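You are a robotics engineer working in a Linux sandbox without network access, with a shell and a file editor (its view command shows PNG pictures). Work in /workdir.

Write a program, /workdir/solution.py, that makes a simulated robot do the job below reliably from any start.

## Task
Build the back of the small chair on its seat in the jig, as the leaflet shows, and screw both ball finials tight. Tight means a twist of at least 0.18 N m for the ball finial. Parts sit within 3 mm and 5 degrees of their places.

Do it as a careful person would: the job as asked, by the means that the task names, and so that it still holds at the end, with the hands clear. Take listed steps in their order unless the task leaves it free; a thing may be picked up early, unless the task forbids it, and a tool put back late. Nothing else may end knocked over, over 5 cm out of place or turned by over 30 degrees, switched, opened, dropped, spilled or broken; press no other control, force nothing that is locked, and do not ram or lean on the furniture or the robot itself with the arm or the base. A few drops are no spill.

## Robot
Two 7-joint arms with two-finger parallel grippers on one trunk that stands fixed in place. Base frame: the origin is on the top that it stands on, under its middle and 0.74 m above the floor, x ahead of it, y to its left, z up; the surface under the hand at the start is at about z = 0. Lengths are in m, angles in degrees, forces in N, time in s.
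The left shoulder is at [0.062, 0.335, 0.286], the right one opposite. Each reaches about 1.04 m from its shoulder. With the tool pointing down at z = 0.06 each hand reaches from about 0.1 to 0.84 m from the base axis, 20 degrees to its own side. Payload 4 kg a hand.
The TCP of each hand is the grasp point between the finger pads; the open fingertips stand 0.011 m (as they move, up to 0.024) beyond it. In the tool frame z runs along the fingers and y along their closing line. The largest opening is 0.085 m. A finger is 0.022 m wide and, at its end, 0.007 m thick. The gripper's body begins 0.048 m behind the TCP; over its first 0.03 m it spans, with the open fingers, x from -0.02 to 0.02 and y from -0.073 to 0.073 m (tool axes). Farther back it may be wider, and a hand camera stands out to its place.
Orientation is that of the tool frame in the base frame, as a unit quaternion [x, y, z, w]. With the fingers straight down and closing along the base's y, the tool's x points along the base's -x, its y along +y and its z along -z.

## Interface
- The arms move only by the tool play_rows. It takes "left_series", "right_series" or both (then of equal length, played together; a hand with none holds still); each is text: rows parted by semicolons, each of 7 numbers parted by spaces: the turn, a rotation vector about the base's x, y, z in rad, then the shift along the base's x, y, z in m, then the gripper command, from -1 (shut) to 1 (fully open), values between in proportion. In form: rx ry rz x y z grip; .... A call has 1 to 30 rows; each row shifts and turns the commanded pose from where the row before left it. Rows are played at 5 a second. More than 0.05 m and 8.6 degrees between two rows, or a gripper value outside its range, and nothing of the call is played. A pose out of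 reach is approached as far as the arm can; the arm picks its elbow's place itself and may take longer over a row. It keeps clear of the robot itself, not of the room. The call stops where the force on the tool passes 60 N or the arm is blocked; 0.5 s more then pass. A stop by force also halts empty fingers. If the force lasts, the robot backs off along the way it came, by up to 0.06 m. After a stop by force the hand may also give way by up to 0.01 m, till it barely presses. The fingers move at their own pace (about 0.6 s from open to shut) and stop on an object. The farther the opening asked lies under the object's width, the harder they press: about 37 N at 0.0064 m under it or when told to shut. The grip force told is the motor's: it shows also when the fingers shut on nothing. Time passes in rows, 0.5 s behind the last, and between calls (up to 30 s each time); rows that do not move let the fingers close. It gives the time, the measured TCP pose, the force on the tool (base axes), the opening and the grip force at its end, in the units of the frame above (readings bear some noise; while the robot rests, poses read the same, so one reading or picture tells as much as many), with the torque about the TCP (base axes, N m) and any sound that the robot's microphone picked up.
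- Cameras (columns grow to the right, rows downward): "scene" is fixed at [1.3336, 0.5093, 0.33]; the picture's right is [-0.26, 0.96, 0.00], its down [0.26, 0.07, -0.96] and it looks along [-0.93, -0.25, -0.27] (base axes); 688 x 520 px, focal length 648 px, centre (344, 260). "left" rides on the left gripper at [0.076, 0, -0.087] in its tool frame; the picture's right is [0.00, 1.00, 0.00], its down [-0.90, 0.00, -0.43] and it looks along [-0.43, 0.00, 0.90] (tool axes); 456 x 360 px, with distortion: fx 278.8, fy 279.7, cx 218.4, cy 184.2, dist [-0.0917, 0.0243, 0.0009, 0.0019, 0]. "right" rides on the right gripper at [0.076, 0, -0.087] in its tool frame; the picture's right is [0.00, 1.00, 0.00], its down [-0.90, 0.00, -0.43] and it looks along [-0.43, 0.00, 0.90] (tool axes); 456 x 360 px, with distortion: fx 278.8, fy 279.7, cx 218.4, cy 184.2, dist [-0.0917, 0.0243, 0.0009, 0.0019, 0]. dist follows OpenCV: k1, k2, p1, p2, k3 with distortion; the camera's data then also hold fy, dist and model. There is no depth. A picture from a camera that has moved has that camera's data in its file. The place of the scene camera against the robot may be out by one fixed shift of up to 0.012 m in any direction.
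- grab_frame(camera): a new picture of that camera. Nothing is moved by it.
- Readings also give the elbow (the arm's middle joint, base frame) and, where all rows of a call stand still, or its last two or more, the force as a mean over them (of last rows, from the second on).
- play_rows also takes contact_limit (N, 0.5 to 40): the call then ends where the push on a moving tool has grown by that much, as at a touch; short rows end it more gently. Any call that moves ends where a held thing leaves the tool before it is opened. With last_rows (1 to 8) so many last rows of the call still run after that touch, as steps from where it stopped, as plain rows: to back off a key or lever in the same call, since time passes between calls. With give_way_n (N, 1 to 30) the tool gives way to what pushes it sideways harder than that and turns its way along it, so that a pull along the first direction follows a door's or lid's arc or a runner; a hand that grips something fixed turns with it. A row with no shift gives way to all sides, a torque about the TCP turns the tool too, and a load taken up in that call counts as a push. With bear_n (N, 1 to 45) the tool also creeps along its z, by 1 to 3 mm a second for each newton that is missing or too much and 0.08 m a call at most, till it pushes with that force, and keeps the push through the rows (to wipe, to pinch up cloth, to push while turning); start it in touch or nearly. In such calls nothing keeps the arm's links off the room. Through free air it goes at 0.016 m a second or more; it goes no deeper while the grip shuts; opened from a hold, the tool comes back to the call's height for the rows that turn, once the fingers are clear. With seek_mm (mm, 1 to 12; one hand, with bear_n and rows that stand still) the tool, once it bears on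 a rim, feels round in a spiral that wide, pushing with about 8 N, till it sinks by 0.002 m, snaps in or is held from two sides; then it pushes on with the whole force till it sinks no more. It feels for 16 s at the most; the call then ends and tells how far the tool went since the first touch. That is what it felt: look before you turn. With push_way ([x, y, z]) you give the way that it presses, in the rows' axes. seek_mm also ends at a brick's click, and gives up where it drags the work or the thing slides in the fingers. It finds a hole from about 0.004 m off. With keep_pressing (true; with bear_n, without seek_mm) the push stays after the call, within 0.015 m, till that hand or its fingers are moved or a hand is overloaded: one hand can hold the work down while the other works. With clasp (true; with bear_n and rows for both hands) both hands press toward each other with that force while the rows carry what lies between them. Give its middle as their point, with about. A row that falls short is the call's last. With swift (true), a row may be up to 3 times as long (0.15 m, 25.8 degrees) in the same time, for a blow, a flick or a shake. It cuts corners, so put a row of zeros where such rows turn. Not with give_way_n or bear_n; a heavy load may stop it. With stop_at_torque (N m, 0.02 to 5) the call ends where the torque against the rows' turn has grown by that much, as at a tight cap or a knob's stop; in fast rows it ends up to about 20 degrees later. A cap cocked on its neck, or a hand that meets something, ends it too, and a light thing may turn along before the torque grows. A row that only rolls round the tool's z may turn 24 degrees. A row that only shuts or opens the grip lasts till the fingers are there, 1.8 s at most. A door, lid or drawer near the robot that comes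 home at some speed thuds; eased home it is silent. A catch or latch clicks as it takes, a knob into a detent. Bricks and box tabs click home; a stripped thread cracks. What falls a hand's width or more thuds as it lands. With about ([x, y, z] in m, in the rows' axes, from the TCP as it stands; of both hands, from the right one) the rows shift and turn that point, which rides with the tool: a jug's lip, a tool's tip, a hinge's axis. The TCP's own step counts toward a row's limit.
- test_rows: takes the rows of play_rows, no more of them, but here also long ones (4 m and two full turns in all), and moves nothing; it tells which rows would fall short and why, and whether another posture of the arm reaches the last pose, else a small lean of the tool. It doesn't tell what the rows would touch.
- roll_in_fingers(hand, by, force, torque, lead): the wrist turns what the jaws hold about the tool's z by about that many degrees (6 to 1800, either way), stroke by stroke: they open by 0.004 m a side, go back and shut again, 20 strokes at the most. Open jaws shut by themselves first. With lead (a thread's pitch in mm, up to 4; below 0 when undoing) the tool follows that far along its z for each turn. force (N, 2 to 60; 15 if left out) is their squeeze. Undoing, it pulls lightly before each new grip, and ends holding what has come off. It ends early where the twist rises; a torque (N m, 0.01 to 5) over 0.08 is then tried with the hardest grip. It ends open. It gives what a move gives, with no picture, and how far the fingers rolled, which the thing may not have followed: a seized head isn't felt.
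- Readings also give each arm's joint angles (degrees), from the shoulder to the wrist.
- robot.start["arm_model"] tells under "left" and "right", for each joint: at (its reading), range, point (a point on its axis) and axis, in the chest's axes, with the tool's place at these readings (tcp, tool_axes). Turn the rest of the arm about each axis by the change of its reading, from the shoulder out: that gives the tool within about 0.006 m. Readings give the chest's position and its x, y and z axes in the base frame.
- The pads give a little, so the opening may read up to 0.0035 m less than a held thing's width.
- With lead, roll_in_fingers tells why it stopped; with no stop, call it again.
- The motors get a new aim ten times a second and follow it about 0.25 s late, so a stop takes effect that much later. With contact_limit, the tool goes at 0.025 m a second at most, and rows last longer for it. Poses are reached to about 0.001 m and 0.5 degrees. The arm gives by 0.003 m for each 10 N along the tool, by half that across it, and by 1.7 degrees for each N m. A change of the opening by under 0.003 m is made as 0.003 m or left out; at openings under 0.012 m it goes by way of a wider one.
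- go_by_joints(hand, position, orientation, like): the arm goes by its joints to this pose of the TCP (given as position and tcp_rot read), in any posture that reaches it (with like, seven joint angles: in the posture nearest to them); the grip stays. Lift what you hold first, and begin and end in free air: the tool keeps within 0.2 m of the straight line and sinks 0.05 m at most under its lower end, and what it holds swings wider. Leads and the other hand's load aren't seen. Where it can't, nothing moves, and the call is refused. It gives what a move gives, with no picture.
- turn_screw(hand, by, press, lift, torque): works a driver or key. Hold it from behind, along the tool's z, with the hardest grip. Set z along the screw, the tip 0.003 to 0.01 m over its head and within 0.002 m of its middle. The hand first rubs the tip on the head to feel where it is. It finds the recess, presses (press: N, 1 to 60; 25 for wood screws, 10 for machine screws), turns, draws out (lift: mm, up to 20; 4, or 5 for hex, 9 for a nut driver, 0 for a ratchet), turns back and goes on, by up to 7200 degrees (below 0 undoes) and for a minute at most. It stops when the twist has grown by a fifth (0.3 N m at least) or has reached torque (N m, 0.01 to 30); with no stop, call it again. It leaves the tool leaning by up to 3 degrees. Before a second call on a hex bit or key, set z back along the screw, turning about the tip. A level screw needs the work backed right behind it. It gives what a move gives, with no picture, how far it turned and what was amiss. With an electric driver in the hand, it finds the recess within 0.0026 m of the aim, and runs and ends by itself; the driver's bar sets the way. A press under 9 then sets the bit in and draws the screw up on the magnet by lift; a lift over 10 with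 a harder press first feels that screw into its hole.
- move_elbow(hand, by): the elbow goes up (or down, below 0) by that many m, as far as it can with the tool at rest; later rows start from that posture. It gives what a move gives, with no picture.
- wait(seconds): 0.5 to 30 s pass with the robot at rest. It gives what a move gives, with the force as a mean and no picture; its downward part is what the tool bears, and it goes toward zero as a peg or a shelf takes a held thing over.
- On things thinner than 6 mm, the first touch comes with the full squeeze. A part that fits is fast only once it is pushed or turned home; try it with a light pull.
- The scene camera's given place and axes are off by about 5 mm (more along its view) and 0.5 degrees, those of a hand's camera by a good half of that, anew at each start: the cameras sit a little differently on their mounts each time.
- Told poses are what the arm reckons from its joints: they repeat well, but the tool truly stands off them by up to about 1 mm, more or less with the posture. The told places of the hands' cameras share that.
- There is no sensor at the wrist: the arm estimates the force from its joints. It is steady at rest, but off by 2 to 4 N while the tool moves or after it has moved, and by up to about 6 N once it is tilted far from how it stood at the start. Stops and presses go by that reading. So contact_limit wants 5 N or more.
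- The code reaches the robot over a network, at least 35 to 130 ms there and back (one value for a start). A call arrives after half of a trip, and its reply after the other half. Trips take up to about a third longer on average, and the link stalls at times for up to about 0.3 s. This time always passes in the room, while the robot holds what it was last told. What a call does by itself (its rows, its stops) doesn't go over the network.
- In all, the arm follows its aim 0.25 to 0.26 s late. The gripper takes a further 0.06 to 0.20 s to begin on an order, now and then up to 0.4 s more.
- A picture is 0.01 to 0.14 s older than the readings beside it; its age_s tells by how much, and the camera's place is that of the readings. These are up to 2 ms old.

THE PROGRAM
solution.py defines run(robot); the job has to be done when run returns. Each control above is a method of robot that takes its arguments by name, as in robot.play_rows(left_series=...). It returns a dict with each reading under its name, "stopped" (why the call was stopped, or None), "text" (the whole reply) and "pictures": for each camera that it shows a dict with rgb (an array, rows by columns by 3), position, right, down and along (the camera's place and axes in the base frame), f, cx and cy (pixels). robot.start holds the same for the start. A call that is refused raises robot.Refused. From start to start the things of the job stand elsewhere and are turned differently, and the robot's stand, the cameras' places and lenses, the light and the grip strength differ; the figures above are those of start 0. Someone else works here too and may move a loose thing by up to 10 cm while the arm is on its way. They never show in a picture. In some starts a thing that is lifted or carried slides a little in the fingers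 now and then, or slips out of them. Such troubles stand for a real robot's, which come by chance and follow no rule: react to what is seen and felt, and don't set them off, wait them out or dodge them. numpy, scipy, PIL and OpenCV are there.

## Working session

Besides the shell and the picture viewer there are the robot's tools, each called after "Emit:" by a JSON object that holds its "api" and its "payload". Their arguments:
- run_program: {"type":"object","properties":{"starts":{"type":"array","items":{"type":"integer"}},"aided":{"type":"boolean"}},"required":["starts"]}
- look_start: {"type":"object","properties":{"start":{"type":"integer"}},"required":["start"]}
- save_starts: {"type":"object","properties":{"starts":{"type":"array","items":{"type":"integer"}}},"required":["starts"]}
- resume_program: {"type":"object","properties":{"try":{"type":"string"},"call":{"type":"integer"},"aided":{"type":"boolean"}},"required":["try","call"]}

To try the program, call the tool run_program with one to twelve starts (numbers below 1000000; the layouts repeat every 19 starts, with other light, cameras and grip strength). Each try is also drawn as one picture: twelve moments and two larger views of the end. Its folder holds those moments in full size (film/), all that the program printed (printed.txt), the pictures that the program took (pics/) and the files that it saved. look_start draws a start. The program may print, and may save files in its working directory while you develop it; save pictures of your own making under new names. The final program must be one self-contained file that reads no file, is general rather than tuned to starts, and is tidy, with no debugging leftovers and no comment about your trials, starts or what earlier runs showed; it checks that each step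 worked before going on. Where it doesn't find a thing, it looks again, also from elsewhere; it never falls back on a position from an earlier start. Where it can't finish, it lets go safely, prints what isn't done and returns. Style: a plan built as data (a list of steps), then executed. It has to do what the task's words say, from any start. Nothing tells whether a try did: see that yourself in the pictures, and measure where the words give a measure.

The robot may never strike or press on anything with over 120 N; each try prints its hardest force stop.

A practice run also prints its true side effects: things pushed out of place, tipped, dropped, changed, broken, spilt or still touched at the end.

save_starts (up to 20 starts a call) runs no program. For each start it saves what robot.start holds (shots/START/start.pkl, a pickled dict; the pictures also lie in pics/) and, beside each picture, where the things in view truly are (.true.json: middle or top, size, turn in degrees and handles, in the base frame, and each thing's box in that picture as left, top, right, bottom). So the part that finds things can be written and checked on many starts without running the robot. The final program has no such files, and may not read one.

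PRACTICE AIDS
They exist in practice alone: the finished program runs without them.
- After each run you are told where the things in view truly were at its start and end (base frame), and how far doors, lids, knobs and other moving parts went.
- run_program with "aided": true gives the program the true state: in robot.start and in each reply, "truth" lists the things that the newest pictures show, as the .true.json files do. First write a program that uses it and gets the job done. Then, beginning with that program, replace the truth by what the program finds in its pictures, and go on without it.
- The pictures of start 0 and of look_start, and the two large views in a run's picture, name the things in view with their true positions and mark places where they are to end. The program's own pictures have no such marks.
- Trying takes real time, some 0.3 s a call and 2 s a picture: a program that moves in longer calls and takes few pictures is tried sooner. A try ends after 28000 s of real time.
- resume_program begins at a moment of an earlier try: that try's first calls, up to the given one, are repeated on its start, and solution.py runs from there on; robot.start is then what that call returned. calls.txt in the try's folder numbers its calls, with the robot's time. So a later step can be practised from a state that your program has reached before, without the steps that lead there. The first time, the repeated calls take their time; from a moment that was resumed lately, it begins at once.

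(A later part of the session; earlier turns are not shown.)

Emit:
{"api": "resume_program", "payload": {"try": "016_start0", "call": 136, "aided": true}}

```text
start 0: the program ran to its end; ended at 301 s after 29 calls; force stops 0; side effects: none; picture: runs/017_start0/film.png
truly, at the start (base frame, m): chair post middle [0.12, -0.049, 0.123], turned 45.0 degrees; chair post middle [0.17, 0.0, 0.123], turned 45.0 degrees; lower back rail middle [0.611, 0.271, 0.01], turned -44.0 degrees; turned spindle middle [0.144, -0.117, 0.084], turned 45.0 degrees; turned spindle middle [0.175, -0.086, 0.084], turned 45.0 degrees; turned spindle middle [0.206, -0.055, 0.084], turned 45.0 degrees; turned spindle middle [0.238, -0.024, 0.084], turned 45.0 degrees; vase splat middle [0.24, -0.12, 0.084], turned 45.0 degrees; arched crest rail middle [0.699, 0.371, 0.023], turned -67.0 degrees; ball finial middle [0.853, 0.418, 0.013], turned -98.0 degrees; ball finial middle [0.391, 0.351, 0.013], turned 32.0 degrees; leaflet middle [0.41, 0.599, 0.133], turned 39.0 degrees; small chair seat middle [0.431, 0.134, 0.025], turned 45.0 degrees
truly, at the end (base frame, m): chair post middle [0.12, -0.049, 0.123], turned 45.0 degrees; chair post middle [0.216, 0.154, 0.117], turned -172.0 degrees; lower back rail middle [0.611, 0.271, 0.01], turned -44.0 degrees; turned spindle middle [0.144, -0.117, 0.084], turned 45.0 degrees; turned spindle middle [0.175, -0.086, 0.084], turned 45.0 degrees; turned spindle middle [0.206, -0.055, 0.084], turned 45.0 degrees; vase splat middle [0.463, 0.077, 0.064], turned -180.0 degrees; arched crest rail middle [0.699, 0.371, 0.023], turned -67.0 degrees; ball finial middle [0.853, 0.418, 0.013], turned -98.0 degrees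; ball finial middle [0.391, 0.351, 0.013], turned 32.0 degrees; leaflet middle [0.411, 0.6, 0.133], turned 38.0 degrees; small chair seat middle [0.431, 0.134, 0.025], turned 45.0 degrees
 -116]  
go         258.9 p [0.5005 0.4513 0.4003] e [0.5 1.3 0.3] [-0.1  0.3 -0.1] F [-0.4, -0.9, 2.2] [0.08, -0.11, 0.07] w 0.0848 [ 36  14  61  81  -7  78 -22]  
           259.9 p [ 0.4005 -0.4497  0.4002] e [0.2 0.4 0.2] [-0.1 -0.1  0. ] F [0.4, 0.1, -1.3] [-0.09, 0.04, -0.17] w 0.0852 [  0   6  23  83  -2  91 122]  
goj [  5.  25.   0. 109. -86.  80. 132.] right t 265.0 pos [0.4628 0.0108 0.3996] err [-0.2 -0.2 -0.4] F [0.8, -2.3, 0.6] T [-0.07, 0.13, 0.35] w 0.0852 0.1 q [4.0, 24.5, -1.3, 108.8, -85.9, 78.8, 132.3]
go         268.1 p [0.4624 0.0109 0.0732] e [-0.6 -0.1  0.5] [ 0.1 -0.1  0.1] F [0.2, -1.1, 1.4] [-0.24, 0.15, 0.43] w 0.0852 [  18   70   17  110 -102   96  175]  
           270.6 p [0.4629 0.0112 0.402 ] e [-0.1  0.2  2. ] [-0.3  0.1  0.1] F [0.6, -1.1, 0.7] [0.04, 0.12, 0.22] w 0.0852 [ 22  25  24 109 -90  89 132]  
goj [ -2.  21. -27. 126.  95. -76. -36.] right t 281.1 pos [0.2475 0.0671 0.4   ] err [-0.1 -0.1  0. ] F [2.2, -0.2, 0.4] T [0.02, 0.13, 0.57] w 0.0852 0.0 q [-1.8, 20.8, -27.4, 125.9, 95.2, -75.7, -35.7]
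go         283.9 p [0.2473 0.0673 0.0875] e [-0.3  0.1 -0.6] [0.3 0.5 0.1] F [0.7, 0.1, 1.5] [-0.2, -0.1, 0.37] w 0.0852 [  6  75 -17 124  93 -67  16]  
           286.4 p [0.2472 0.0668 0.4001] e [-0.4 -0.4  0.1] [-0.1  0.2  0.1] F [1.0, 0.1, 0.5] [-0.05, 0.03, 0.26] w 0.0852 [ -2  21 -28 126  95 -76 -36]  
refused it found no way there; nothing moved
           287.4 p [0.2471 0.0667 0.3994] e [-0.5 -0.5 -0.6] [0.  0.4 0.1] F [1.0, 0.1, 0.5] [-0.04, 0.04, 0.27] w 0.0852 [ -2  21 -28 126  95 -76 -36]  
goj [ 45.  23.   9.  66. -24.  77.  56.] right t 296.2 pos [0.4315 0.1051 0.3997] err [ 0.2 -0.2 -0.3] F [-0.1, -1.0, 0.4] T [0.09, -0.03, 0.1] w 0.0852 0.0 q [43.8, 23.1, 7.6, 65.7, -23.1, 76.6, 55.6]
go         297.6 p [0.4307 0.1047 0.3063] e [-0.6 -0.6  0.2] [ 0.1  0.1 -0.1] F [0.6, -0.1, -0.1] [-0.06, 0.1, 0.02] w 0.0852 [ 43  24   5  81 -25  61  62]  
           298.9 p [0.4306 0.1051 0.4002] e [-0.7 -0.2  0.2] [-0.   0.4 -0.2] F [1.0, -0.6, -1.4] [0.15, 0.25, 0.13] w 0.0852 [ 44  23   8  65 -24  77  55]  
no posture [0.3897 0.1343 0.4   ]
           299.8 p [0.4305 0.1051 0.3999] e [-0.8 -0.2 -0.1] [ 0.1  0.5 -0.2] F [0.8, -0.8, -0.7] [0.14, 0.25, 0.12] w 0.0852 [ 44  23   8  66 -24  77  56]  
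no posture [0.4313 0.1398 0.4   ]
           300.8 p [0.4305 0.1051 0.3998] e [-0.8 -0.2 -0.2] [ 0.1  0.4 -0.2] F [0.8, -0.8, -0.8] [0.13, 0.25, 0.12] w 0.0852 [ 44  23   8  66 -24  77  56]  
no posture [0.5187 0.1343 0.4   ]
```

```bash
cd /workdir && ls -la . src dev && cat src/00_head.py src/10_solid.py
```

```text
.:
total 44
drwxr-xr-x  8 agent agent  4096 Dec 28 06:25 .
drwxr-xr-x 22 root  root   4096 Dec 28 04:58 ..
drwxr-xr-x  2 agent agent  4096 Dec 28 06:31 dev
drwxr-xr-x  2 agent agent  4096 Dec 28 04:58 pics
drwxr-xr-x 36 agent agent  4096 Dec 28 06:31 runs
drwxr-xr-x 21 agent agent  4096 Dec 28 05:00 shots
-rw-r--r--  1 agent agent 10123 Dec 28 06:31 solution.py
drwxr-xr-x  2 agent agent  4096 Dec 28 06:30 src
drwxr-xr-x  3 agent agent  4096 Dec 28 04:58 start0

dev:
total 88
drwxr-xr-x 2 agent agent 4096 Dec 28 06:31 .
drwxr-xr-x 8 agent agent 4096 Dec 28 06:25 ..
-rw-r--r-- 1 agent agent 1510 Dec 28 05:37 arm0.py
-rw-r--r-- 1 agent agent 1708 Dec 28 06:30 dv.py
-rw-r--r-- 1 agent agent 1391 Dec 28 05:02 e1.py
-rw-r--r-- 1 agent agent 1838 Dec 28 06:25 e10.py
-rw-r--r-- 1 agent agent  995 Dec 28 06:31 e11.py
-rw-r--r-- 1 agent agent 1623 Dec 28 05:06 e2.py
-rw-r--r-- 1 agent agent 1949 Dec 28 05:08 e3.py
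-rw-r--r-- 1 agent agent 2721 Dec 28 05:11 e4.py
-rw-r--r-- 1 agent agent 1554 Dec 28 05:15 e5.py
-rw-r--r-- 1 agent agent 1875 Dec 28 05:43 e6.py
-rw-r--r-- 1 agent agent  892 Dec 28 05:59 e7.py
-rw-r--r-- 1 agent agent  922 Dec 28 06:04 e8.py
-rw-r--r-- 1 agent agent 4554 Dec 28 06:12 e9.py
-rw-r--r-- 1 agent agent 1475 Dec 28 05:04 geo.py
-rw-r--r-- 1 agent agent 2858 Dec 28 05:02 kin0.py
-rw-r--r-- 1 agent agent 2684 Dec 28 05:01 lib0.py
-rw-r--r-- 1 agent agent 3586 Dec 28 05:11 lib1.py
-rw-r--r-- 1 agent agent  857 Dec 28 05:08 mont.py
-rw-r--r-- 1 agent agent 1622 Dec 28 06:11 trouble.py

src:
total 24
drwxr-xr-x 2 agent agent 4096 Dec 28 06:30 .
drwxr-xr-x 8 agent agent 4096 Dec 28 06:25 ..
-rw-r--r-- 1 agent agent 3358 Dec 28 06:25 00_head.py
-rw-r--r-- 1 agent agent 4070 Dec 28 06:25 10_solid.py
-rw-r--r-- 1 agent agent 8003 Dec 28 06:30 30_sight.py
"""Build the back of the small chair on its seat and screw both ball finials tight.

The left hand does the work. The right hand watches what it holds from the side, and helps to
turn over a rail that has fallen. Only the shapes of the kit are known beforehand: every place is
found by fitting their outlines to the pictures. Lengths are in m, angles in degrees, poses are
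4 x 4 matrices in the base frame.
"""
import itertools
import math
from collections import namedtuple
from functools import lru_cache

import cv2
import numpy as np
from scipy import ndimage
from scipy.spatial import ConvexHull
from scipy.spatial.transform import Rotation

MM = 0.001
X, Y, Z = np.eye(3)


class Setback(Exception):
    """Something did not go as meant; the step may be tried again."""


# ---------------------------------------------------------------------------------- poses

def shift(x=0.0, y=0.0, z=0.0):
    pose = np.eye(4)
    pose[:3, 3] = x, y, z
    return pose


def turn(axis, degrees=None):
    """A turn about an axis; without degrees, the axis is a rotation vector in rad."""
    vector = np.array(axis, float) * (1.0 if degrees is None else math.radians(degrees))
    pose = np.eye(4)
    pose[:3, :3] = cv2.Rodrigues(vector)[0]
    return pose


def frame(x, z, origin):
    """The pose with this z axis, and with its x axis as near to x as can be."""
    z = unit(z)
    y = unit(np.cross(z, x))
    pose = shift(*origin)
    pose[:3, :3] = np.column_stack([np.cross(y, z), y, z])
    return pose


def unit(vectors):
    vectors = np.asarray(vectors, float)
    return vectors / (np.linalg.norm(vectors, axis=-1, keepdims=True) + 1e-12)


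def inverse(pose):
    back = np.eye(4)
    back[:3, :3] = pose[:3, :3].T
    back[:3, 3] = -pose[:3, :3].T @ pose[:3, 3]
    return back


def carry(pose, points):
    return np.asarray(points, float) @ pose[:3, :3].T + pose[:3, 3]


def turn_between(start, end):
    """The rotation vector (base axes, rad) that leads from one pose to another."""
    return Rotation.from_matrix(end[:3, :3] @ start[:3, :3].T).as_rotvec()


def apart(first, second):
    """Distance and angle between two poses."""
    return (np.linalg.norm(first[:3, 3] - second[:3, 3]),
            math.degrees(np.linalg.norm(turn_between(first, second))))


def heading(degrees):
    return np.array([math.cos(math.radians(degrees)), math.sin(math.radians(degrees)), 0.0])


def azimuth(vector):
    return math.degrees(math.atan2(vector[1], vector[0]))


def between(start, end, step=0.04, angle=8.0, long_way=False):
    """Poses on the straight way to end. The turn about the vertical may go the long way round."""
    whole = Rotation.from_rotvec(turn_between(start, end))
    quaternion = whole.as_quat()
    yaw = (2 * math.atan2(quaternion[2], quaternion[3]) + math.pi) % math.tau - math.pi
    swing = (Rotation.from_rotvec(-yaw * Z) * whole).as_rotvec()
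    if long_way:
        yaw -= math.copysign(math.tau, yaw)
    way = end[:3, 3] - start[:3, 3]
    count = max(1, math.ceil(np.linalg.norm(way) / step),
                math.ceil(math.degrees(math.hypot(yaw, np.linalg.norm(swing))) / angle))
    poses = []
    for share in np.arange(1, count + 1) / count:
        pose = turn(yaw * share * Z) @ turn(swing * share) @ start
        pose[:3, 3] = start[:3, 3] + share * way
        poses.append(pose)
    return poses


# --------------------------------------------------------------------------------- shapes

class Solid:
    """A union of convex pieces, each given by its corners in mm, with the rims of its holes."""

    def __init__(self, pieces, holes=(), spacing=5.0):
        self.pieces = [np.asarray(piece, float) * MM for piece in pieces]
        self.spacing = spacing * MM
        planes, edges = [], []
        for corners in self.pieces:
            hull = ConvexHull(corners)
            planes.append(np.unique(hull.equations.round(6), axis=0))
            for face, (triangle, beside) in enumerate(zip(hull.simplices, hull.neighbors)):
                for corner, other in enumerate(beside):
                    normals = hull.equations[[face, other], :3]
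                    if other > face and normals[0] @ normals[1] < 0.9999:
                        edges.append((*corners[np.delete(triangle, corner)], *normals))
        self.planes = np.vstack(planes)
        self.first_plane = np.cumsum([0] + [len(group) for group in planes[:-1]])
        self.corners = np.vstack(self.pieces)
        self.low, self.high = self.corners.min(0), self.corners.max(0)
        self.middle = (self.low + self.high) / 2
        self.edges = self._sample(edges)
        self.rims = self._sample([(rim[i - 1] * MM, rim[i] * MM, facing, facing)
                                  for rim, facing in holes for i in range(len(rim))])
        points = np.vstack([self.corners, self.edges[:, 0]])
        cells = np.round(points / (0.7 * self.spacing))
        self.skin = points[np.unique(cells, axis=0, return_index=True)[1]]

    def _sample(self, edges):
        """Rows of (point, direction, the normals of the two faces) along the edges."""
        rows = []
        for start, end, *normals in edges:
            count = max(1, round(np.linalg.norm(end - start) / self.spacing))
            rows += [(start + (end - start) * (i + 0.5) / count, unit(end - start), *normals)
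                     for i in range(count)]
        return np.array(rows, float).reshape(-1, 4, 3)

    def distance(self, points):
        """A lower bound on how far each point is from the solid; below 0 inside it."""
        heights = points @ self.planes[:, :3].T + self.planes[:, 3]
        return np.maximum.reduceat(heights, self.first_plane, axis=1).min(1)

    def depth(self, eye, rays):
        """How many of its own lengths each ray from the eye runs before it meets the solid."""
        depths = np.full(len(rays), np.inf)
        with np.errstate(divide="ignore", invalid="ignore"):
            slabs = np.sort([(self.low - eye) / rays, (self.high - eye) / rays], axis=0)
            near = slabs[0].max(1) <= slabs[1].min(1)
            slope = rays[near] @ self.planes[:, :3].T
            reach = -(self.planes[:, :3] @ eye + self.planes[:, 3]) / slope
        enter = np.maximum.reduceat(np.where(slope < 0, reach, -np.inf), self.first_plane, axis=1)
        leave = np.minimum.reduceat(np.where(slope >= 0, reach, np.inf), self.first_plane, axis=1)
        depths[near] = np.where((enter < leave) & (enter > 0), enter, np.inf).min(1)
        return depths


def box(xs, ys, zs):
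    return list(itertools.product(xs, ys, zs))


def ring(radius, z, x=0.0, sides=20):
    angles = (np.arange(sides) + 0.5) * math.tau / sides
    radius *= 2 / (1 + math.cos(math.pi / sides))
    return np.column_stack([x + radius * np.cos(angles), radius * np.sin(angles), np.full(sides, z)])


def turned(*profile, sides=20):
    """A convex piece that is round about z, from (height, radius) pairs."""
    return np.vstack([ring(radius, z, sides=sides) for z, radius in profile])


def board(thickness, *profile):
    """A convex piece of a flat board in the x-z plane, from (height, half width) pairs."""
    return [corner for z, half in profile
            for corner in box((-half, half), (-thickness / 2, thickness / 2), (z,))]


def slot(x, y, length, width, z):
    return np.array([(x + i * length / 2, y + j * width / 2, z)
                     for i, j in ((-1, -1), (1, -1), (1, 1), (-1, 1))])
```

```bash
cd /workdir && cat src/30_sight.py dev/dv.py dev/mont.py
```

```text
# ---------------------------------------------------------------------------------- sight

class Mount:
    """How far a hand's camera sits from its told place, in the camera's own axes."""

    def __init__(self):
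        self.error = np.zeros(6)


def small_move(six):
    return shift(*six[:3]) @ turn(six[3:])


class View:
    """A picture, freed of its distortion, with the hands as they stood when it was taken."""

    def __init__(self, picture, mount, hands):
        self.lens = np.array([[picture["f"], 0, picture["cx"]],
                              [0, picture.get("fy", picture["f"]), picture["cy"]], [0, 0, 1.0]])
        self.height, self.width = picture["rgb"].shape[:2]
        source = cv2.initUndistortRectifyMap(self.lens, np.array(picture.get("dist", [0.0] * 5), float),
                                             None, self.lens, (self.width, self.height), cv2.CV_32FC1)
        self.rgb = cv2.remap(np.asarray(picture["rgb"], np.uint8), *source, cv2.INTER_CUBIC,
                             borderMode=cv2.BORDER_REPLICATE)
        red, green, blue = cv2.split(cv2.GaussianBlur(self.rgb.astype(np.float32), (0, 0), 0.7))
        self.warmth = (red - blue) / (red + blue + 20)
        self.light = np.log((red + green + blue) / 3 + 10)
        self.told = frame(picture["right"], picture["along"], picture["position"])
        self.mount, self.hands = mount, hands

    @property
    def pose(self):
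        return self.told @ small_move(self.mount.error)

    def project(self, points):
        """Pixels of points, and whether they lie in the picture."""
        seen = carry(inverse(self.pose), points) @ self.lens.T
        pixels = seen[..., :2] / np.maximum(seen[..., 2:], 0.01)
        inside = (pixels > 3).all(-1) & (pixels < (self.width - 4, self.height - 4)).all(-1)
        return pixels, inside & (seen[..., 2] > 0.02)

    def hidden(self, points, things):
        eye, covered = self.pose[:3, 3], np.zeros(len(points), bool)
        for solid, pose in [*things, *self.hands]:
            covered |= solid.depth(carry(inverse(pose), eye), (points - eye) @ pose[:3, :3]) < 0.995
        return covered

    def mask(self, things, grow=0):
        """Where these things stand in the picture."""
        mask = np.zeros((self.height, self.width), np.uint8)
        for solid, pose in things:
            for piece in solid.pieces:
                corners = carry(pose, piece)
                if carry(inverse(self.pose), corners)[:, 2].min() > 0.01:
                    outline = cv2.convexHull(np.round(self.project(corners)[0]).astype(np.int32))
                    cv2.fillConvexPoly(mask, outline, 1)
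        return cv2.dilate(mask, np.ones((2 * grow + 1,) * 2, np.uint8)) > 0

    def contour(self, solid, pose, others):
        """The visible points of a solid's outline and rims, with their outward ways in the picture."""
        eye = carry(inverse(pose), self.pose[:3, 3])
        facing = np.einsum("nij,nj->ni", solid.edges[:, 2:], eye - solid.edges[:, 0]) > 0
        edges = solid.edges[facing[:, 0] != facing[:, 1]]
        rays = edges[:, 0] - eye
        out = unit(np.cross(edges[:, 1], rays))
        out *= np.sign((out * (edges[:, 2] + edges[:, 3])).sum(1, keepdims=True))
        free = solid.depth(eye, rays + 0.3 * MM * out) > 1 + 4 * MM / np.linalg.norm(rays, axis=1)
        rims = solid.rims[(solid.rims[:, 2] * unit(eye - solid.rims[:, 0])).sum(1) > 0.5]
        rims = rims[solid.depth(eye, rims[:, 0] - eye) > 0.99]
        points = np.vstack([edges[free, 0], rims[:, 0]])
        along = np.vstack([edges[free, 1], rims[:, 1]])
        out = np.vstack([out[free], np.cross(rims[:, 2], rims[:, 1])])
        pixels, inside = self.project(carry(pose, points))
        tangent = self.project(carry(pose, points + MM * along))[0] - pixels
        normals = unit(tangent) @ [[0, 1], [-1, 0]]
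        outward = self.project(carry(pose, points + MM * out))[0] - pixels
        normals *= np.sign((normals * outward).sum(1, keepdims=True))
        keep = inside & ~self.hidden(carry(pose, points), others)
        return points[keep], pixels[keep], normals[keep]

    def edges_near(self, pixels, normals, reach):
        """For each pixel: how far along its normal the likeliest edge lies, and how sharp that is."""
        steps = np.arange(-reach - 1, reach + 1.01, 0.5)
        spots = (pixels[:, None] + steps[:, None] * normals[:, None]).astype(np.float32)
        sideways = (normals @ [[0, 1], [-1, 0]])[:, None].astype(np.float32)
        slopes = []
        for image in (self.warmth, self.light):
            profile = sum(cv2.remap(image, spots + side * sideways, None, cv2.INTER_CUBIC,
                                    borderMode=cv2.BORDER_REPLICATE) for side in (-1, 0, 1)) / 3
            slopes.append(profile[:, 2:] - profile[:, :-2])
        sharp = np.maximum(-slopes[0], 0) + 0.3 * np.abs(slopes[1])
        before, here, after = sharp[:, :-2], sharp[:, 1:-1], sharp[:, 2:]
        steps = steps[2:-2]
        peaks = here * ((here >= before) & (here > after))
        best = np.argmax(peaks * np.exp(-(steps / reach) ** 2), axis=1)
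        pick = np.arange(len(best)), best
        bend = np.minimum(before[pick] - 2 * here[pick] + after[pick], -1e-6)
        return steps[best] + np.clip(0.25 * (before[pick] - after[pick]) / bend, -0.5, 0.5), peaks[pick]


Fit = namedtuple("Fit", "pose quality count")


def fit(views, solid, start, slack, others=(), about=None, reaches=(6, 4, 3, 2, 2), calibrate=False):
    """Move a solid till its outline lies on the edges in all views.

    slack tells how far it may be off (three lengths in mm, three angles) in the frame about.
    With calibrate, the mount of the views' camera is fitted along with it.
    """
    about = start @ shift(*solid.middle) if about is None else about
    local = inverse(about) @ start
    mount = views[0].mount
    sigma = np.r_[np.multiply(slack[:3], MM), np.radians(slack[3:]), [2 * MM] * 3, [0.004] * 3] + 1e-7
    size = 12 if calibrate else 6
    move, errors, sharpness = np.zeros(6), [], []
    for reach in reaches:
        matches = []
        for view in views:
            points, pixels, normals = view.contour(solid, about @ small_move(move) @ local, others)
            if len(points):
                offsets, sharp = view.edges_near(pixels, normals, reach)
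                lines = np.column_stack([normals, -(normals * pixels).sum(1) - offsets]) @ view.lens
                matches.append((view, carry(local, points), lines, sharp))
        if not matches:
            return Fit(start, 0.0, 0)
        for _ in range(3):
            stiffness = np.diag(sigma[:size] ** -2)
            pull = stiffness @ np.r_[move, mount.error][:size]
            errors, sharpness = [], []
            for view, points, lines, sharp in matches:
                into_camera = inverse(view.pose) @ about
                moved = carry(small_move(move), points)
                seen = carry(into_camera, moved)
                error = (lines * seen).sum(1) / seen[:, 2]
                by_camera = lines / seen[:, 2:]
                by_solid = by_camera @ into_camera[:3, :3]
                slope = np.hstack([by_solid, np.cross(moved - move[:3], by_solid),
                                   -by_camera, -np.cross(seen, by_camera)])[:, :size]
                weight = np.minimum(sharp / 0.06, 1) ** 2 / (1 + (error / (0.3 * reach)) ** 2) ** 2
                stiffness += slope.T @ (slope * weight[:, None])
                pull += slope.T @ (weight * error)
                errors.append(error)
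                sharpness.append(sharp)
            step = np.linalg.solve(stiffness, pull)
            move -= step[:6]
            if calibrate:
                mount.error = mount.error - step[6:]
    errors, sharpness = np.concatenate(errors), np.concatenate(sharpness)
    quality = np.mean(np.exp(-(errors / 1.2) ** 2) * np.clip(sharpness / 0.025, 0, 1))
    return Fit(about @ small_move(move) @ local, float(quality), len(errors))


# offline helpers: exec'd after the src modules
import pickle, glob, time
np.set_printoptions(precision=2, suppress=True, linewidth=200)
def sv(n,im): cv2.imwrite(n,np.ascontiguousarray(im[...,::-1]))
def overlay(view,solid,pose,others=(),scale=2,im=None,col=(0,255,0)):
    if im is None: im=cv2.resize(view.rgb,None,fx=scale,fy=scale,interpolation=cv2.INTER_CUBIC)
    p,px,n=view.contour(solid,pose,others)
    for a in px: cv2.circle(im,tuple(np.round(((a+0.5)*scale-0.5)*16).astype(int).tolist()),10,col,-1,cv2.LINE_AA,4)
    return im
def rect(view,T,xr,yr,res,grid=10):
    A,B=np.meshgrid(np.arange(xr[0],xr[1],res),np.arange(yr[1],yr[0],-res))
    px,_=view.project(carry(T,np.stack([A,B,0*A],-1)*MM))
    im=cv2.remap(view.rgb,px.astype(np.float32),None,cv2.INTER_CUBIC)
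    im=(255*(im/255.)**0.7).astype(np.uint8)
    if grid:
        for a in np.arange(np.ceil(xr[0]/grid)*grid,xr[1],grid):
            x=int(round((a-xr[0])/res)); im[::6,min(x,im.shape[1]-1)]=(0,255,0); cv2.putText(im,'%d'%a,(x+2,12),0,0.35,(255,255,0),1)
        for b in np.arange(np.ceil(yr[0]/grid)*grid,yr[1],grid):
            y=int(round((yr[1]-b)/res)); im[min(y,im.shape[0]-1),::6]=(0,255,0); cv2.putText(im,'%d'%b,(2,y-2),0,0.35,(255,255,0),1)
    return im
def tile(ims,cols,name='/tmp/m.png'):
    h=max(i.shape[0] for i in ims); w=max(i.shape[1] for i in ims); rows=(len(ims)+cols-1)//cols
    W=np.zeros((rows*h,cols*w,3),np.uint8)
    for k,im in enumerate(ims): W[k//cols*h:k//cols*h+im.shape[0],k%cols*w:k%cols*w+im.shape[1]]=im
    sv(name,W)
def show(T): return '%s yaw %.2f rv %s'%(T[:3,3]*1000,azimuth(T[:3,0]),np.degrees(turn_between(turn(Z,azimuth(T[:3,0])),T)))
SEAT0=shift(0.4313,0.1343,0)@turn(Z,45)
import sys,pickle,cv2,numpy as np
def mont(ims,cols,scale,out,labels=None):
    h=max(i.shape[0] for i in ims); w=max(i.shape[1] for i in ims)
    h=int(h*scale); w=int(w*scale)
    rows=(len(ims)+cols-1)//cols
    W=np.zeros((rows*h,cols*w,3),np.uint8)
    for k,im in enumerate(ims):
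        im=cv2.resize(im,(int(im.shape[1]*scale),int(im.shape[0]*scale)),interpolation=cv2.INTER_CUBIC) if scale!=1 else im.copy()
        if labels: cv2.putText(im,str(labels[k]),(5,18),0,0.6,(255,255,0),2)
        W[(k//cols)*h:(k//cols)*h+im.shape[0],(k%cols)*w:(k%cols)*w+im.shape[1]]=im[:h,:w]
    cv2.imwrite(out,W[...,::-1])
if __name__=='__main__':
    S=pickle.load(open(sys.argv[1]+'/shots.pkl','rb'))
    idx=eval(sys.argv[2]); 
    mont([S[i]['pic']['rgb'] for i in idx],int(sys.argv[3]),float(sys.argv[4]),sys.argv[5],['%d %s'%(i,S[i]['tag']) for i in idx])
```

```bash
cd /workdir && cat dev/lib0.py dev/kin0.py dev/lib1.py
```

```text
import math, pickle, json
import numpy as np, cv2
from scipy.spatial.transform import Rotation as Rot
np.set_printoptions(precision=4, suppress=True, linewidth=200)
DOWN = Rot.from_quat([0,1,0,0])
def rz(d): return Rot.from_euler('z', d, degrees=True)
def ry(d): return Rot.from_euler('y', d, degrees=True)
def rx(d): return Rot.from_euler('x', d, degrees=True)
def down(yaw, pitch=0.0):
    """tool down; camera looks toward heading yaw; pitch>0 tilts the fingers toward the heading"""
    return rz(yaw)*ry(-pitch)*DOWN
CAM=np.array([0.076,0,-0.087]); ALONG=np.array([-0.43,0,0.903])
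class Rig:
    def __init__(s, robot):
        s.r=robot; s.last=robot.start; s.g={'left':1.0,'right':1.0}; s.n=0; s.shots=[]
    def pos(s,h): return np.array(s.last[h+'_position'],float)
    def rot(s,h): return Rot.from_quat(s.last[h+'_tcp_rot'])
    def call(s,name,**k):
        out=getattr(s.r,name)(**k)
        if 'left_position' in out and 'right_position' in out: s.last=out
        else: s.last={**s.last,**out}
        return out
    def rows(s,h,p,R=None,g=None,step=0.045,turn=8.0):
        p0,R0=s.pos(h),s.rot(h)
        R=R0 if R is None else R
        d=np.asarray(p)-p0; w=(R*R0.inv()).as_rotvec()
        n=max(1,math.ceil(np.linalg.norm(d)/step),math.ceil(np.degrees(np.linalg.norm(w))/turn))
        if g is not None: s.g[h]=g
        return [[*(w/n),*(d/n),s.g[h]] for _ in range(n)]
    def play(s,h,rows,**k):
        for i in range(0,len(rows),30):
            out=s.call('play_rows',**{h+'_series':'; '.join(' '.join('%.6f'%v for v in r) for r in rows[i:i+30])},**k)
            if out['stopped']: print('STOP',out['stopped']); break
        return out
    def move(s,h,p,R=None,g=None,step=0.045,turn=8.0,**k):
        out=s.play(h,s.rows(h,p,R,g,step,turn),**k)
        s.say(h,'move',p); return out
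    def say(s,h,tag='',p=None):
        L=s.last
        print(tag,h,'t',L['t'],'pos',s.pos(h),'err',None if p is None else np.round((s.pos(h)-p)*1000,1),'F',L[h+'_force'],'T',L[h+'_ft_torque'],'w',L[h+'_width'],L[h+'_grip_force'],'q',L[h+'_joint angles'])
    def grip(s,h,w):
        s.g[h]=float(np.clip(w/0.0425-1,-1,1))
        out=s.play(h,[[0,0,0,0,0,0,s.g[h]]]); s.say(h,'grip'); return out
    def look(s,cam,tag=''):
        out=s.r.grab_frame(camera=cam)
        pic=out['pictures'][cam]
        s.shots.append(dict(pic=pic,tag=tag,cam=cam,read={k:v for k,v in s.last.items() if k not in('pictures','text')},truth=out.get('truth')))
        return pic
    def view(s,h,target,dist,R,tag=''):
        p=np.asarray(target)-R.apply(CAM+dist*ALONG)
        s.move(h,p,R); return s.look(h,tag)
    def save(s):
        pickle.dump(s.shots,open('shots.pkl','wb'))
class Kin:
    def __init__(s, m, chest):
        s.at=np.radians(m['at']); s.lim=np.radians(m['range']); s.P=np.array(m['point'])+chest
        s.A=np.array(m['axis']); s.A/=np.linalg.norm(s.A,axis=1)[:,None]
        s.tcp=np.array(m['tcp'])+chest; s.R0=Rot.from_matrix(np.array(m['tool_axes']).T).as_matrix()
        s.K=[np.array([[0,-a[2],a[1]],[a[2],0,-a[0]],[-a[1],a[0],0]]) for a in s.A]; s.K2=[k@k for k in s.K]
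    def fk(s,q):
        R=np.eye(3); t=np.zeros(3); P=np.empty((7,3)); A=np.empty((7,3))
        for i in range(7):
            P[i]=R@s.P[i]+t; A[i]=R@s.A[i]
            d=q[i]-s.at[i]
            R=R@(np.eye(3)+math.sin(d)*s.K[i]+(1-math.cos(d))*s.K2[i]); t=P[i]-R@s.P[i]
        return R@s.tcp+t, R@s.R0, P, A
    def ik(s,p,Rm,q,rest=None,iters=60):
        q=np.array(q,float)
        for _ in range(iters):
            t,R,P,A=s.fk(q)
            e=np.r_[p-t,0.3*cv2.Rodrigues(Rm@R.T)[0].ravel()]
            J=np.vstack([np.cross(A,t-P).T,0.3*A.T])
            Ji=J.T@np.linalg.inv(J@J.T+1e-4*np.eye(6))
            dq=Ji@e
            if rest is not None:
                w=np.array([0,0,1,0,0.3,0,0])
                dq+=(np.eye(7)-Ji@J)@(0.5*w*(rest-q))
            m=np.abs(dq).max()
            if m>0.4: dq*=0.4/m
            q+=dq
            if m<1e-3: break
        t,R,P,A=s.fk(q)
        return q, np.linalg.norm(p-t)+0.3*np.linalg.norm(cv2.Rodrigues(Rm@R.T)[0])
    def margin(s,q): return np.degrees(np.minimum(q-s.lim[:,0],s.lim[:,1]-q).min())
    def posture(s,p,R):
        Rm=R.as_matrix(); w=p-0.31*Rm[:,2]-s.P[1]
        head=math.atan2(w[1],w[0])*s.A[0][2]
        best=None
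        for q3 in (0,-30,30,-60,60):
            for q5,q6 in ((0,80),(90,60),(-90,60),(0,-50)):
                seed=np.array([head-np.radians(q3)*0.7,0.5,np.radians(q3),1.5,np.radians(q5),np.radians(q6),0])
                q,e=s.ik(p,Rm,seed,seed)
                q=(q+np.pi)%(2*np.pi)-np.pi
                if e>2e-3 or q[3]<0: continue
                sc=min(s.margin(q),25)+100*s.fk(q)[2][3][2]
                if s.margin(q)>2 and (best is None or sc>best[0]): best=(sc,q)
        return None if best is None else best[1]
def goj(g,h,p,R):
    k=g.kin[h]; q=k.posture(np.asarray(p,float),R)
    if q is None: print('no posture',p); return False
    try:
        g.call('go_by_joints',hand=h,position=[float(v) for v in p],orientation=[float(v) for v in R.as_quat()],like=[float(v) for v in np.degrees(q)])
    except g.r.Refused as e:
        print('refused',e); return False
    g.say(h,'goj %s'%np.degrees(q).round(),np.asarray(p)); return True
def viewj(g,h,target,dist,R,tag=''):
    p=np.asarray(target)-R.apply(CAM+dist*ALONG)
    if goj(g,h,p,R): return g.look(h,tag)
def mk(robot):
    g=Rig(robot); g.kin={h:Kin(robot.start['arm_model'][h],np.array(robot.start['chest position'])) for h in('left','right')}
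    return g
class Arm:
    def __init__(s,g,h):
        s.g=g; s.h=h; s.ap=g.pos(h); s.aR=g.rot(h); s.kin=g.kin[h]; s.open=1.0
    @property
    def p(s): return s.g.pos(s.h)
    @property
    def R(s): return s.g.rot(s.h)
    @property
    def F(s): return np.array(s.g.last[s.h+'_force'])
    @property
    def q(s): return np.radians(s.g.last[s.h+'_joint angles'])
    def sync(s):
        s.ap=np.clip(s.ap,s.p-0.0008,s.p+0.0008)
        w=(s.aR*s.R.inv()).as_rotvec(); lim=np.radians(0.4)
        s.aR=Rot.from_rotvec(np.clip(w,-lim,lim))*s.R
    def send(s,rows,free=True,tag='',**k):
        for i in range(0,len(rows),30):
            part=rows[i:i+30]
            out=s.g.call('play_rows',**{s.h+'_series':'; '.join(' '.join('%.6f'%v for v in [*r,s.open]) for r in part)},**k)
            for r in part: s.ap=s.ap+r[3:6]; s.aR=Rot.from_rotvec(r[:3])*s.aR
            if out['stopped']: break
        L=s.g.last; h=s.h
        print('%-10s'%tag,L['t'],'p',s.p,'e',np.round((s.p-s.ap)*1000,1),np.round(np.degrees((s.R*s.aR.inv()).as_rotvec()),1),'F',L[h+'_force'],L[h+'_ft_torque'],'w',L[h+'_width'],np.round(np.degrees(s.q)).astype(int),out['stopped'] or '',{kk:v for kk,v in out.items() if 'went' in kk} or '')
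        if free or out['stopped']: s.sync()
        return out
    def path(s,p,R,step,turn=8.0,wind=0):
        d=np.asarray(p)-s.ap
        if wind:
            D=(R*s.aR.inv()); qq=D.as_quat(); tw=np.degrees(2*math.atan2(qq[2],qq[3])); tw=(tw+180)%360-180
            tw2=tw-360*np.sign(tw); sw=(rz(-tw)*D).as_rotvec()
            n=max(1,math.ceil(np.linalg.norm(d)/step),math.ceil((abs(tw2)+np.degrees(np.linalg.norm(sw)))/turn))
            Rs=[rz(tw2*k/n)*Rot.from_rotvec(sw*k/n)*s.aR for k in range(n+1)]
        else:
            w=(R*s.aR.inv()).as_rotvec()
            n=max(1,math.ceil(np.linalg.norm(d)/step),math.ceil(np.degrees(np.linalg.norm(w))/turn))
            Rs=[Rot.from_rotvec(w*k/n)*s.aR for k in range(n+1)]
        return [np.r_[(Rs[k+1]*Rs[k].inv()).as_rotvec(),d/n] for k in range(n)]
    def margin(s,rows):
        q=s.q; p=s.ap; R=s.aR; m=999
        for r in rows:
            p=p+r[3:]; R=Rot.from_rotvec(r[:3])*R
            q,e=s.kin.ik(p,R.as_matrix(),q,iters=8)
            m=min(m,s.kin.margin(q) if e<0.003 else -999)
        return m
    def go(s,p,R=None,step=0.04,turn=8.0,tag='go',**k):
        R=s.aR if R is None else R
        rows=s.path(p,R,step,turn)
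        if s.margin(rows)<0 and (R*s.aR.inv()).magnitude()>0.3:
            r2=s.path(p,R,step,turn,1)
            if s.margin(r2)>s.margin(rows): rows=r2
        return s.send(rows,tag=tag,**k)
    def settle(s,target,tip=(0,0,0)):
        for i in range(3):
            e=np.asarray(target)-(s.p+s.R.apply(tip))
            d=np.round(e*1000/1.15)/1000
            if not d.any(): break
            s.send([np.r_[0,0,0,d]],tag='settle')
        print('      tip err',np.round((s.p+s.R.apply(tip)-target)*1000,1))
    def jaws(s,w):
        s.open=float(np.clip(w/0.0425-1,-1,1)); return s.send([np.zeros(6)],free=False,tag='jaws')
    def look(s,tag=''): return s.g.look(s.h,tag)
def things(g,name):
    return [t for t in g.last['truth'] if name in t['name']]
def tell(g,name):
    for t in things(g,name): print('      TRUE',t['name'],t['centre'],t['yaw'],t['tilt'],t['foot_top_z'])
U=np.array([1,1,0])/2**.5; V=np.array([-1,1,0])/2**.5; Z=np.array([0,0,1.])
def dirv(d): return np.array([np.cos(np.radians(d)),np.sin(np.radians(d)),0])
def seat_of(g):
    c=np.array(things(g,'seat')[0]['centre']); c0=np.array([0.4313,0.1343,0])
    return c0+U*0.05*round((c-c0)@U/0.05)
```

```bash
cd /workdir && cat dev/e11.py && cat dev/geo.py && python3 -c "
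import pickle
S=pickle.load(open('runs/017_start0/shots.pkl','rb'))
for i,s in enumerate(S): print(i,s['tag'],s['cam'],s['pic']['position'],s['pic']['along'])
"; python3 dev/mont.py runs/017_start0 "range(len(pickle.load(open('runs/017_start0/shots.pkl','rb'))))" 3 1 /tmp/m.png; ls runs
```

```text
def run(robot):
    g=mk(robot); A=Arm(g,'left'); B=Arm(g,'right')
    SEAT=np.array([0.4313,0.1343,0])
    def S(u,v,z): return SEAT+u*U+v*V+[0,0,z]
    def view(H,p,d,yaw,pitch,tag):
        Rv=down(yaw,pitch); q=np.asarray(p)-Rv.apply(CAM+d*ALONG)
        H.send(H.path(np.r_[H.ap[:2],0.4],H.aR,0.04))
        if goj(g,H.h,np.r_[q[:2],0.4],Rv):
            H.ap=H.p; H.aR=H.R; H.go(q,step=0.03); H.look(tag)
    # camera on top: pitch below 0
    view(A,[0.699,0.371,0.023],0.25,23+180,-75,'crest')
    view(A,[0.853,0.418,0.013],0.14,172+90,-25,'finial')
    view(A,[0.853,0.418,0.013],0.15,172,-25,'finial')
    view(A,S(-0.315,0.02,0.024),0.35,-135,-15,'rack')
    A.go(np.r_[A.ap[:2],0.4]); A.go([0.5,0.45,0.4])
    view(B,[0.463,0.077,0.064],0.17,270,-80,'splat')
    view(B,[0.216,0.154,0.07],0.2,290,-85,'post')
    view(B,[0.216,0.154,0.19],0.2,290,-100,'post')
    for yaw,pitch in ((-90,-25),(0,-10),(90,-20),(180,0)):
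        view(B,S(0,0,0.037),0.38,yaw,pitch,'jig')
    g.save()
import numpy as np, cv2, pickle
from scipy.spatial.transform import Rotation as Rot
np.set_printoptions(precision=4, suppress=True, linewidth=200)
def proj(pic,P):
    P=np.asarray(P,float); d=P-pic['position']
    z=d@pic['along']; x=d@pic['right']/z; y=d@pic['down']/z
    if 'dist' in pic:
        k1,k2,p1,p2,k3=pic['dist']; r2=x*x+y*y; f=1+r2*(k1+r2*(k2+r2*k3))
        x,y=x*f+2*p1*x*y+p2*(r2+2*x*x), y*f+p1*(r2+2*y*y)+2*p2*x*y
    return np.stack([pic['f']*x+pic['cx'],pic.get('fy',pic['f'])*y+pic['cy']],-1)
def rect(pic,o,a,b,ra,rb,res):
    A,B=np.meshgrid(np.arange(ra[0],ra[1],res),np.arange(rb[1],rb[0],-res))
    P=np.asarray(o)+A[...,None]*np.asarray(a)+B[...,None]*np.asarray(b)
    uv=proj(pic,P).astype(np.float32)
    return cv2.remap(pic['rgb'],uv[...,0],uv[...,1],cv2.INTER_CUBIC)
def grid(im,ra,rb,res,step=0.01):
    im=im.copy()
    for a in np.arange(np.ceil(ra[0]/step)*step,ra[1],step):
        x=int(round((a-ra[0])/res)); im[::4,min(x,im.shape[1]-1)]=(0,255,0); cv2.putText(im,'%d'%round(a*1000),(x+2,12),0,0.35,(255,255,0),1)
    for b in np.arange(np.ceil(rb[0]/step)*step,rb[1],step):
        y=int(round((rb[1]-b)/res)); im[min(y,im.shape[0]-1),::4]=(0,255,0); cv2.putText(im,'%d'%round(b*1000),(2,y-2),0,0.35,(255,255,0),1)
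    return im
def gam(im,g=0.6): return (255*(im/255.)**g).astype(np.uint8)
def sv(n,im): cv2.imwrite(n,im[...,::-1])
def dirv(d): return np.array([np.cos(np.radians(d)),np.sin(np.radians(d)),0])
Z=np.array([0,0,1.])
0 crest left [0.5248 0.2986 0.1856] [ 0.6989  0.2969 -0.6507]
1 rack left [ 0.2401 -0.0281  0.368 ] [-0.1261 -0.1296 -0.9835]
2 splat right [ 0.4634 -0.061   0.1628] [-2.000e-04  8.122e-01 -5.834e-01]
3 post right [ 0.2759 -0.0073  0.1705] [-0.2989  0.808  -0.5078]
4 jig right [0.4315 0.1374 0.417 ] [ 0.004  -0.0108 -1.    ]
002_start1
003_start0
004_start0
005_start0
006_start0
007_start0
008_start0
009_start0
010_start0
011_start0
012_start0
013_start5
014_start1
014_start10
014_start13
014_start2
014_start3
014_start5
014_start7
014_start8
015_start21
015_start24
015_start26
015_start29
015_start32
015_start34
015_start35
015_start40
015_start43
015_start45
015_start48
015_start51
016_start0
017_start0
```

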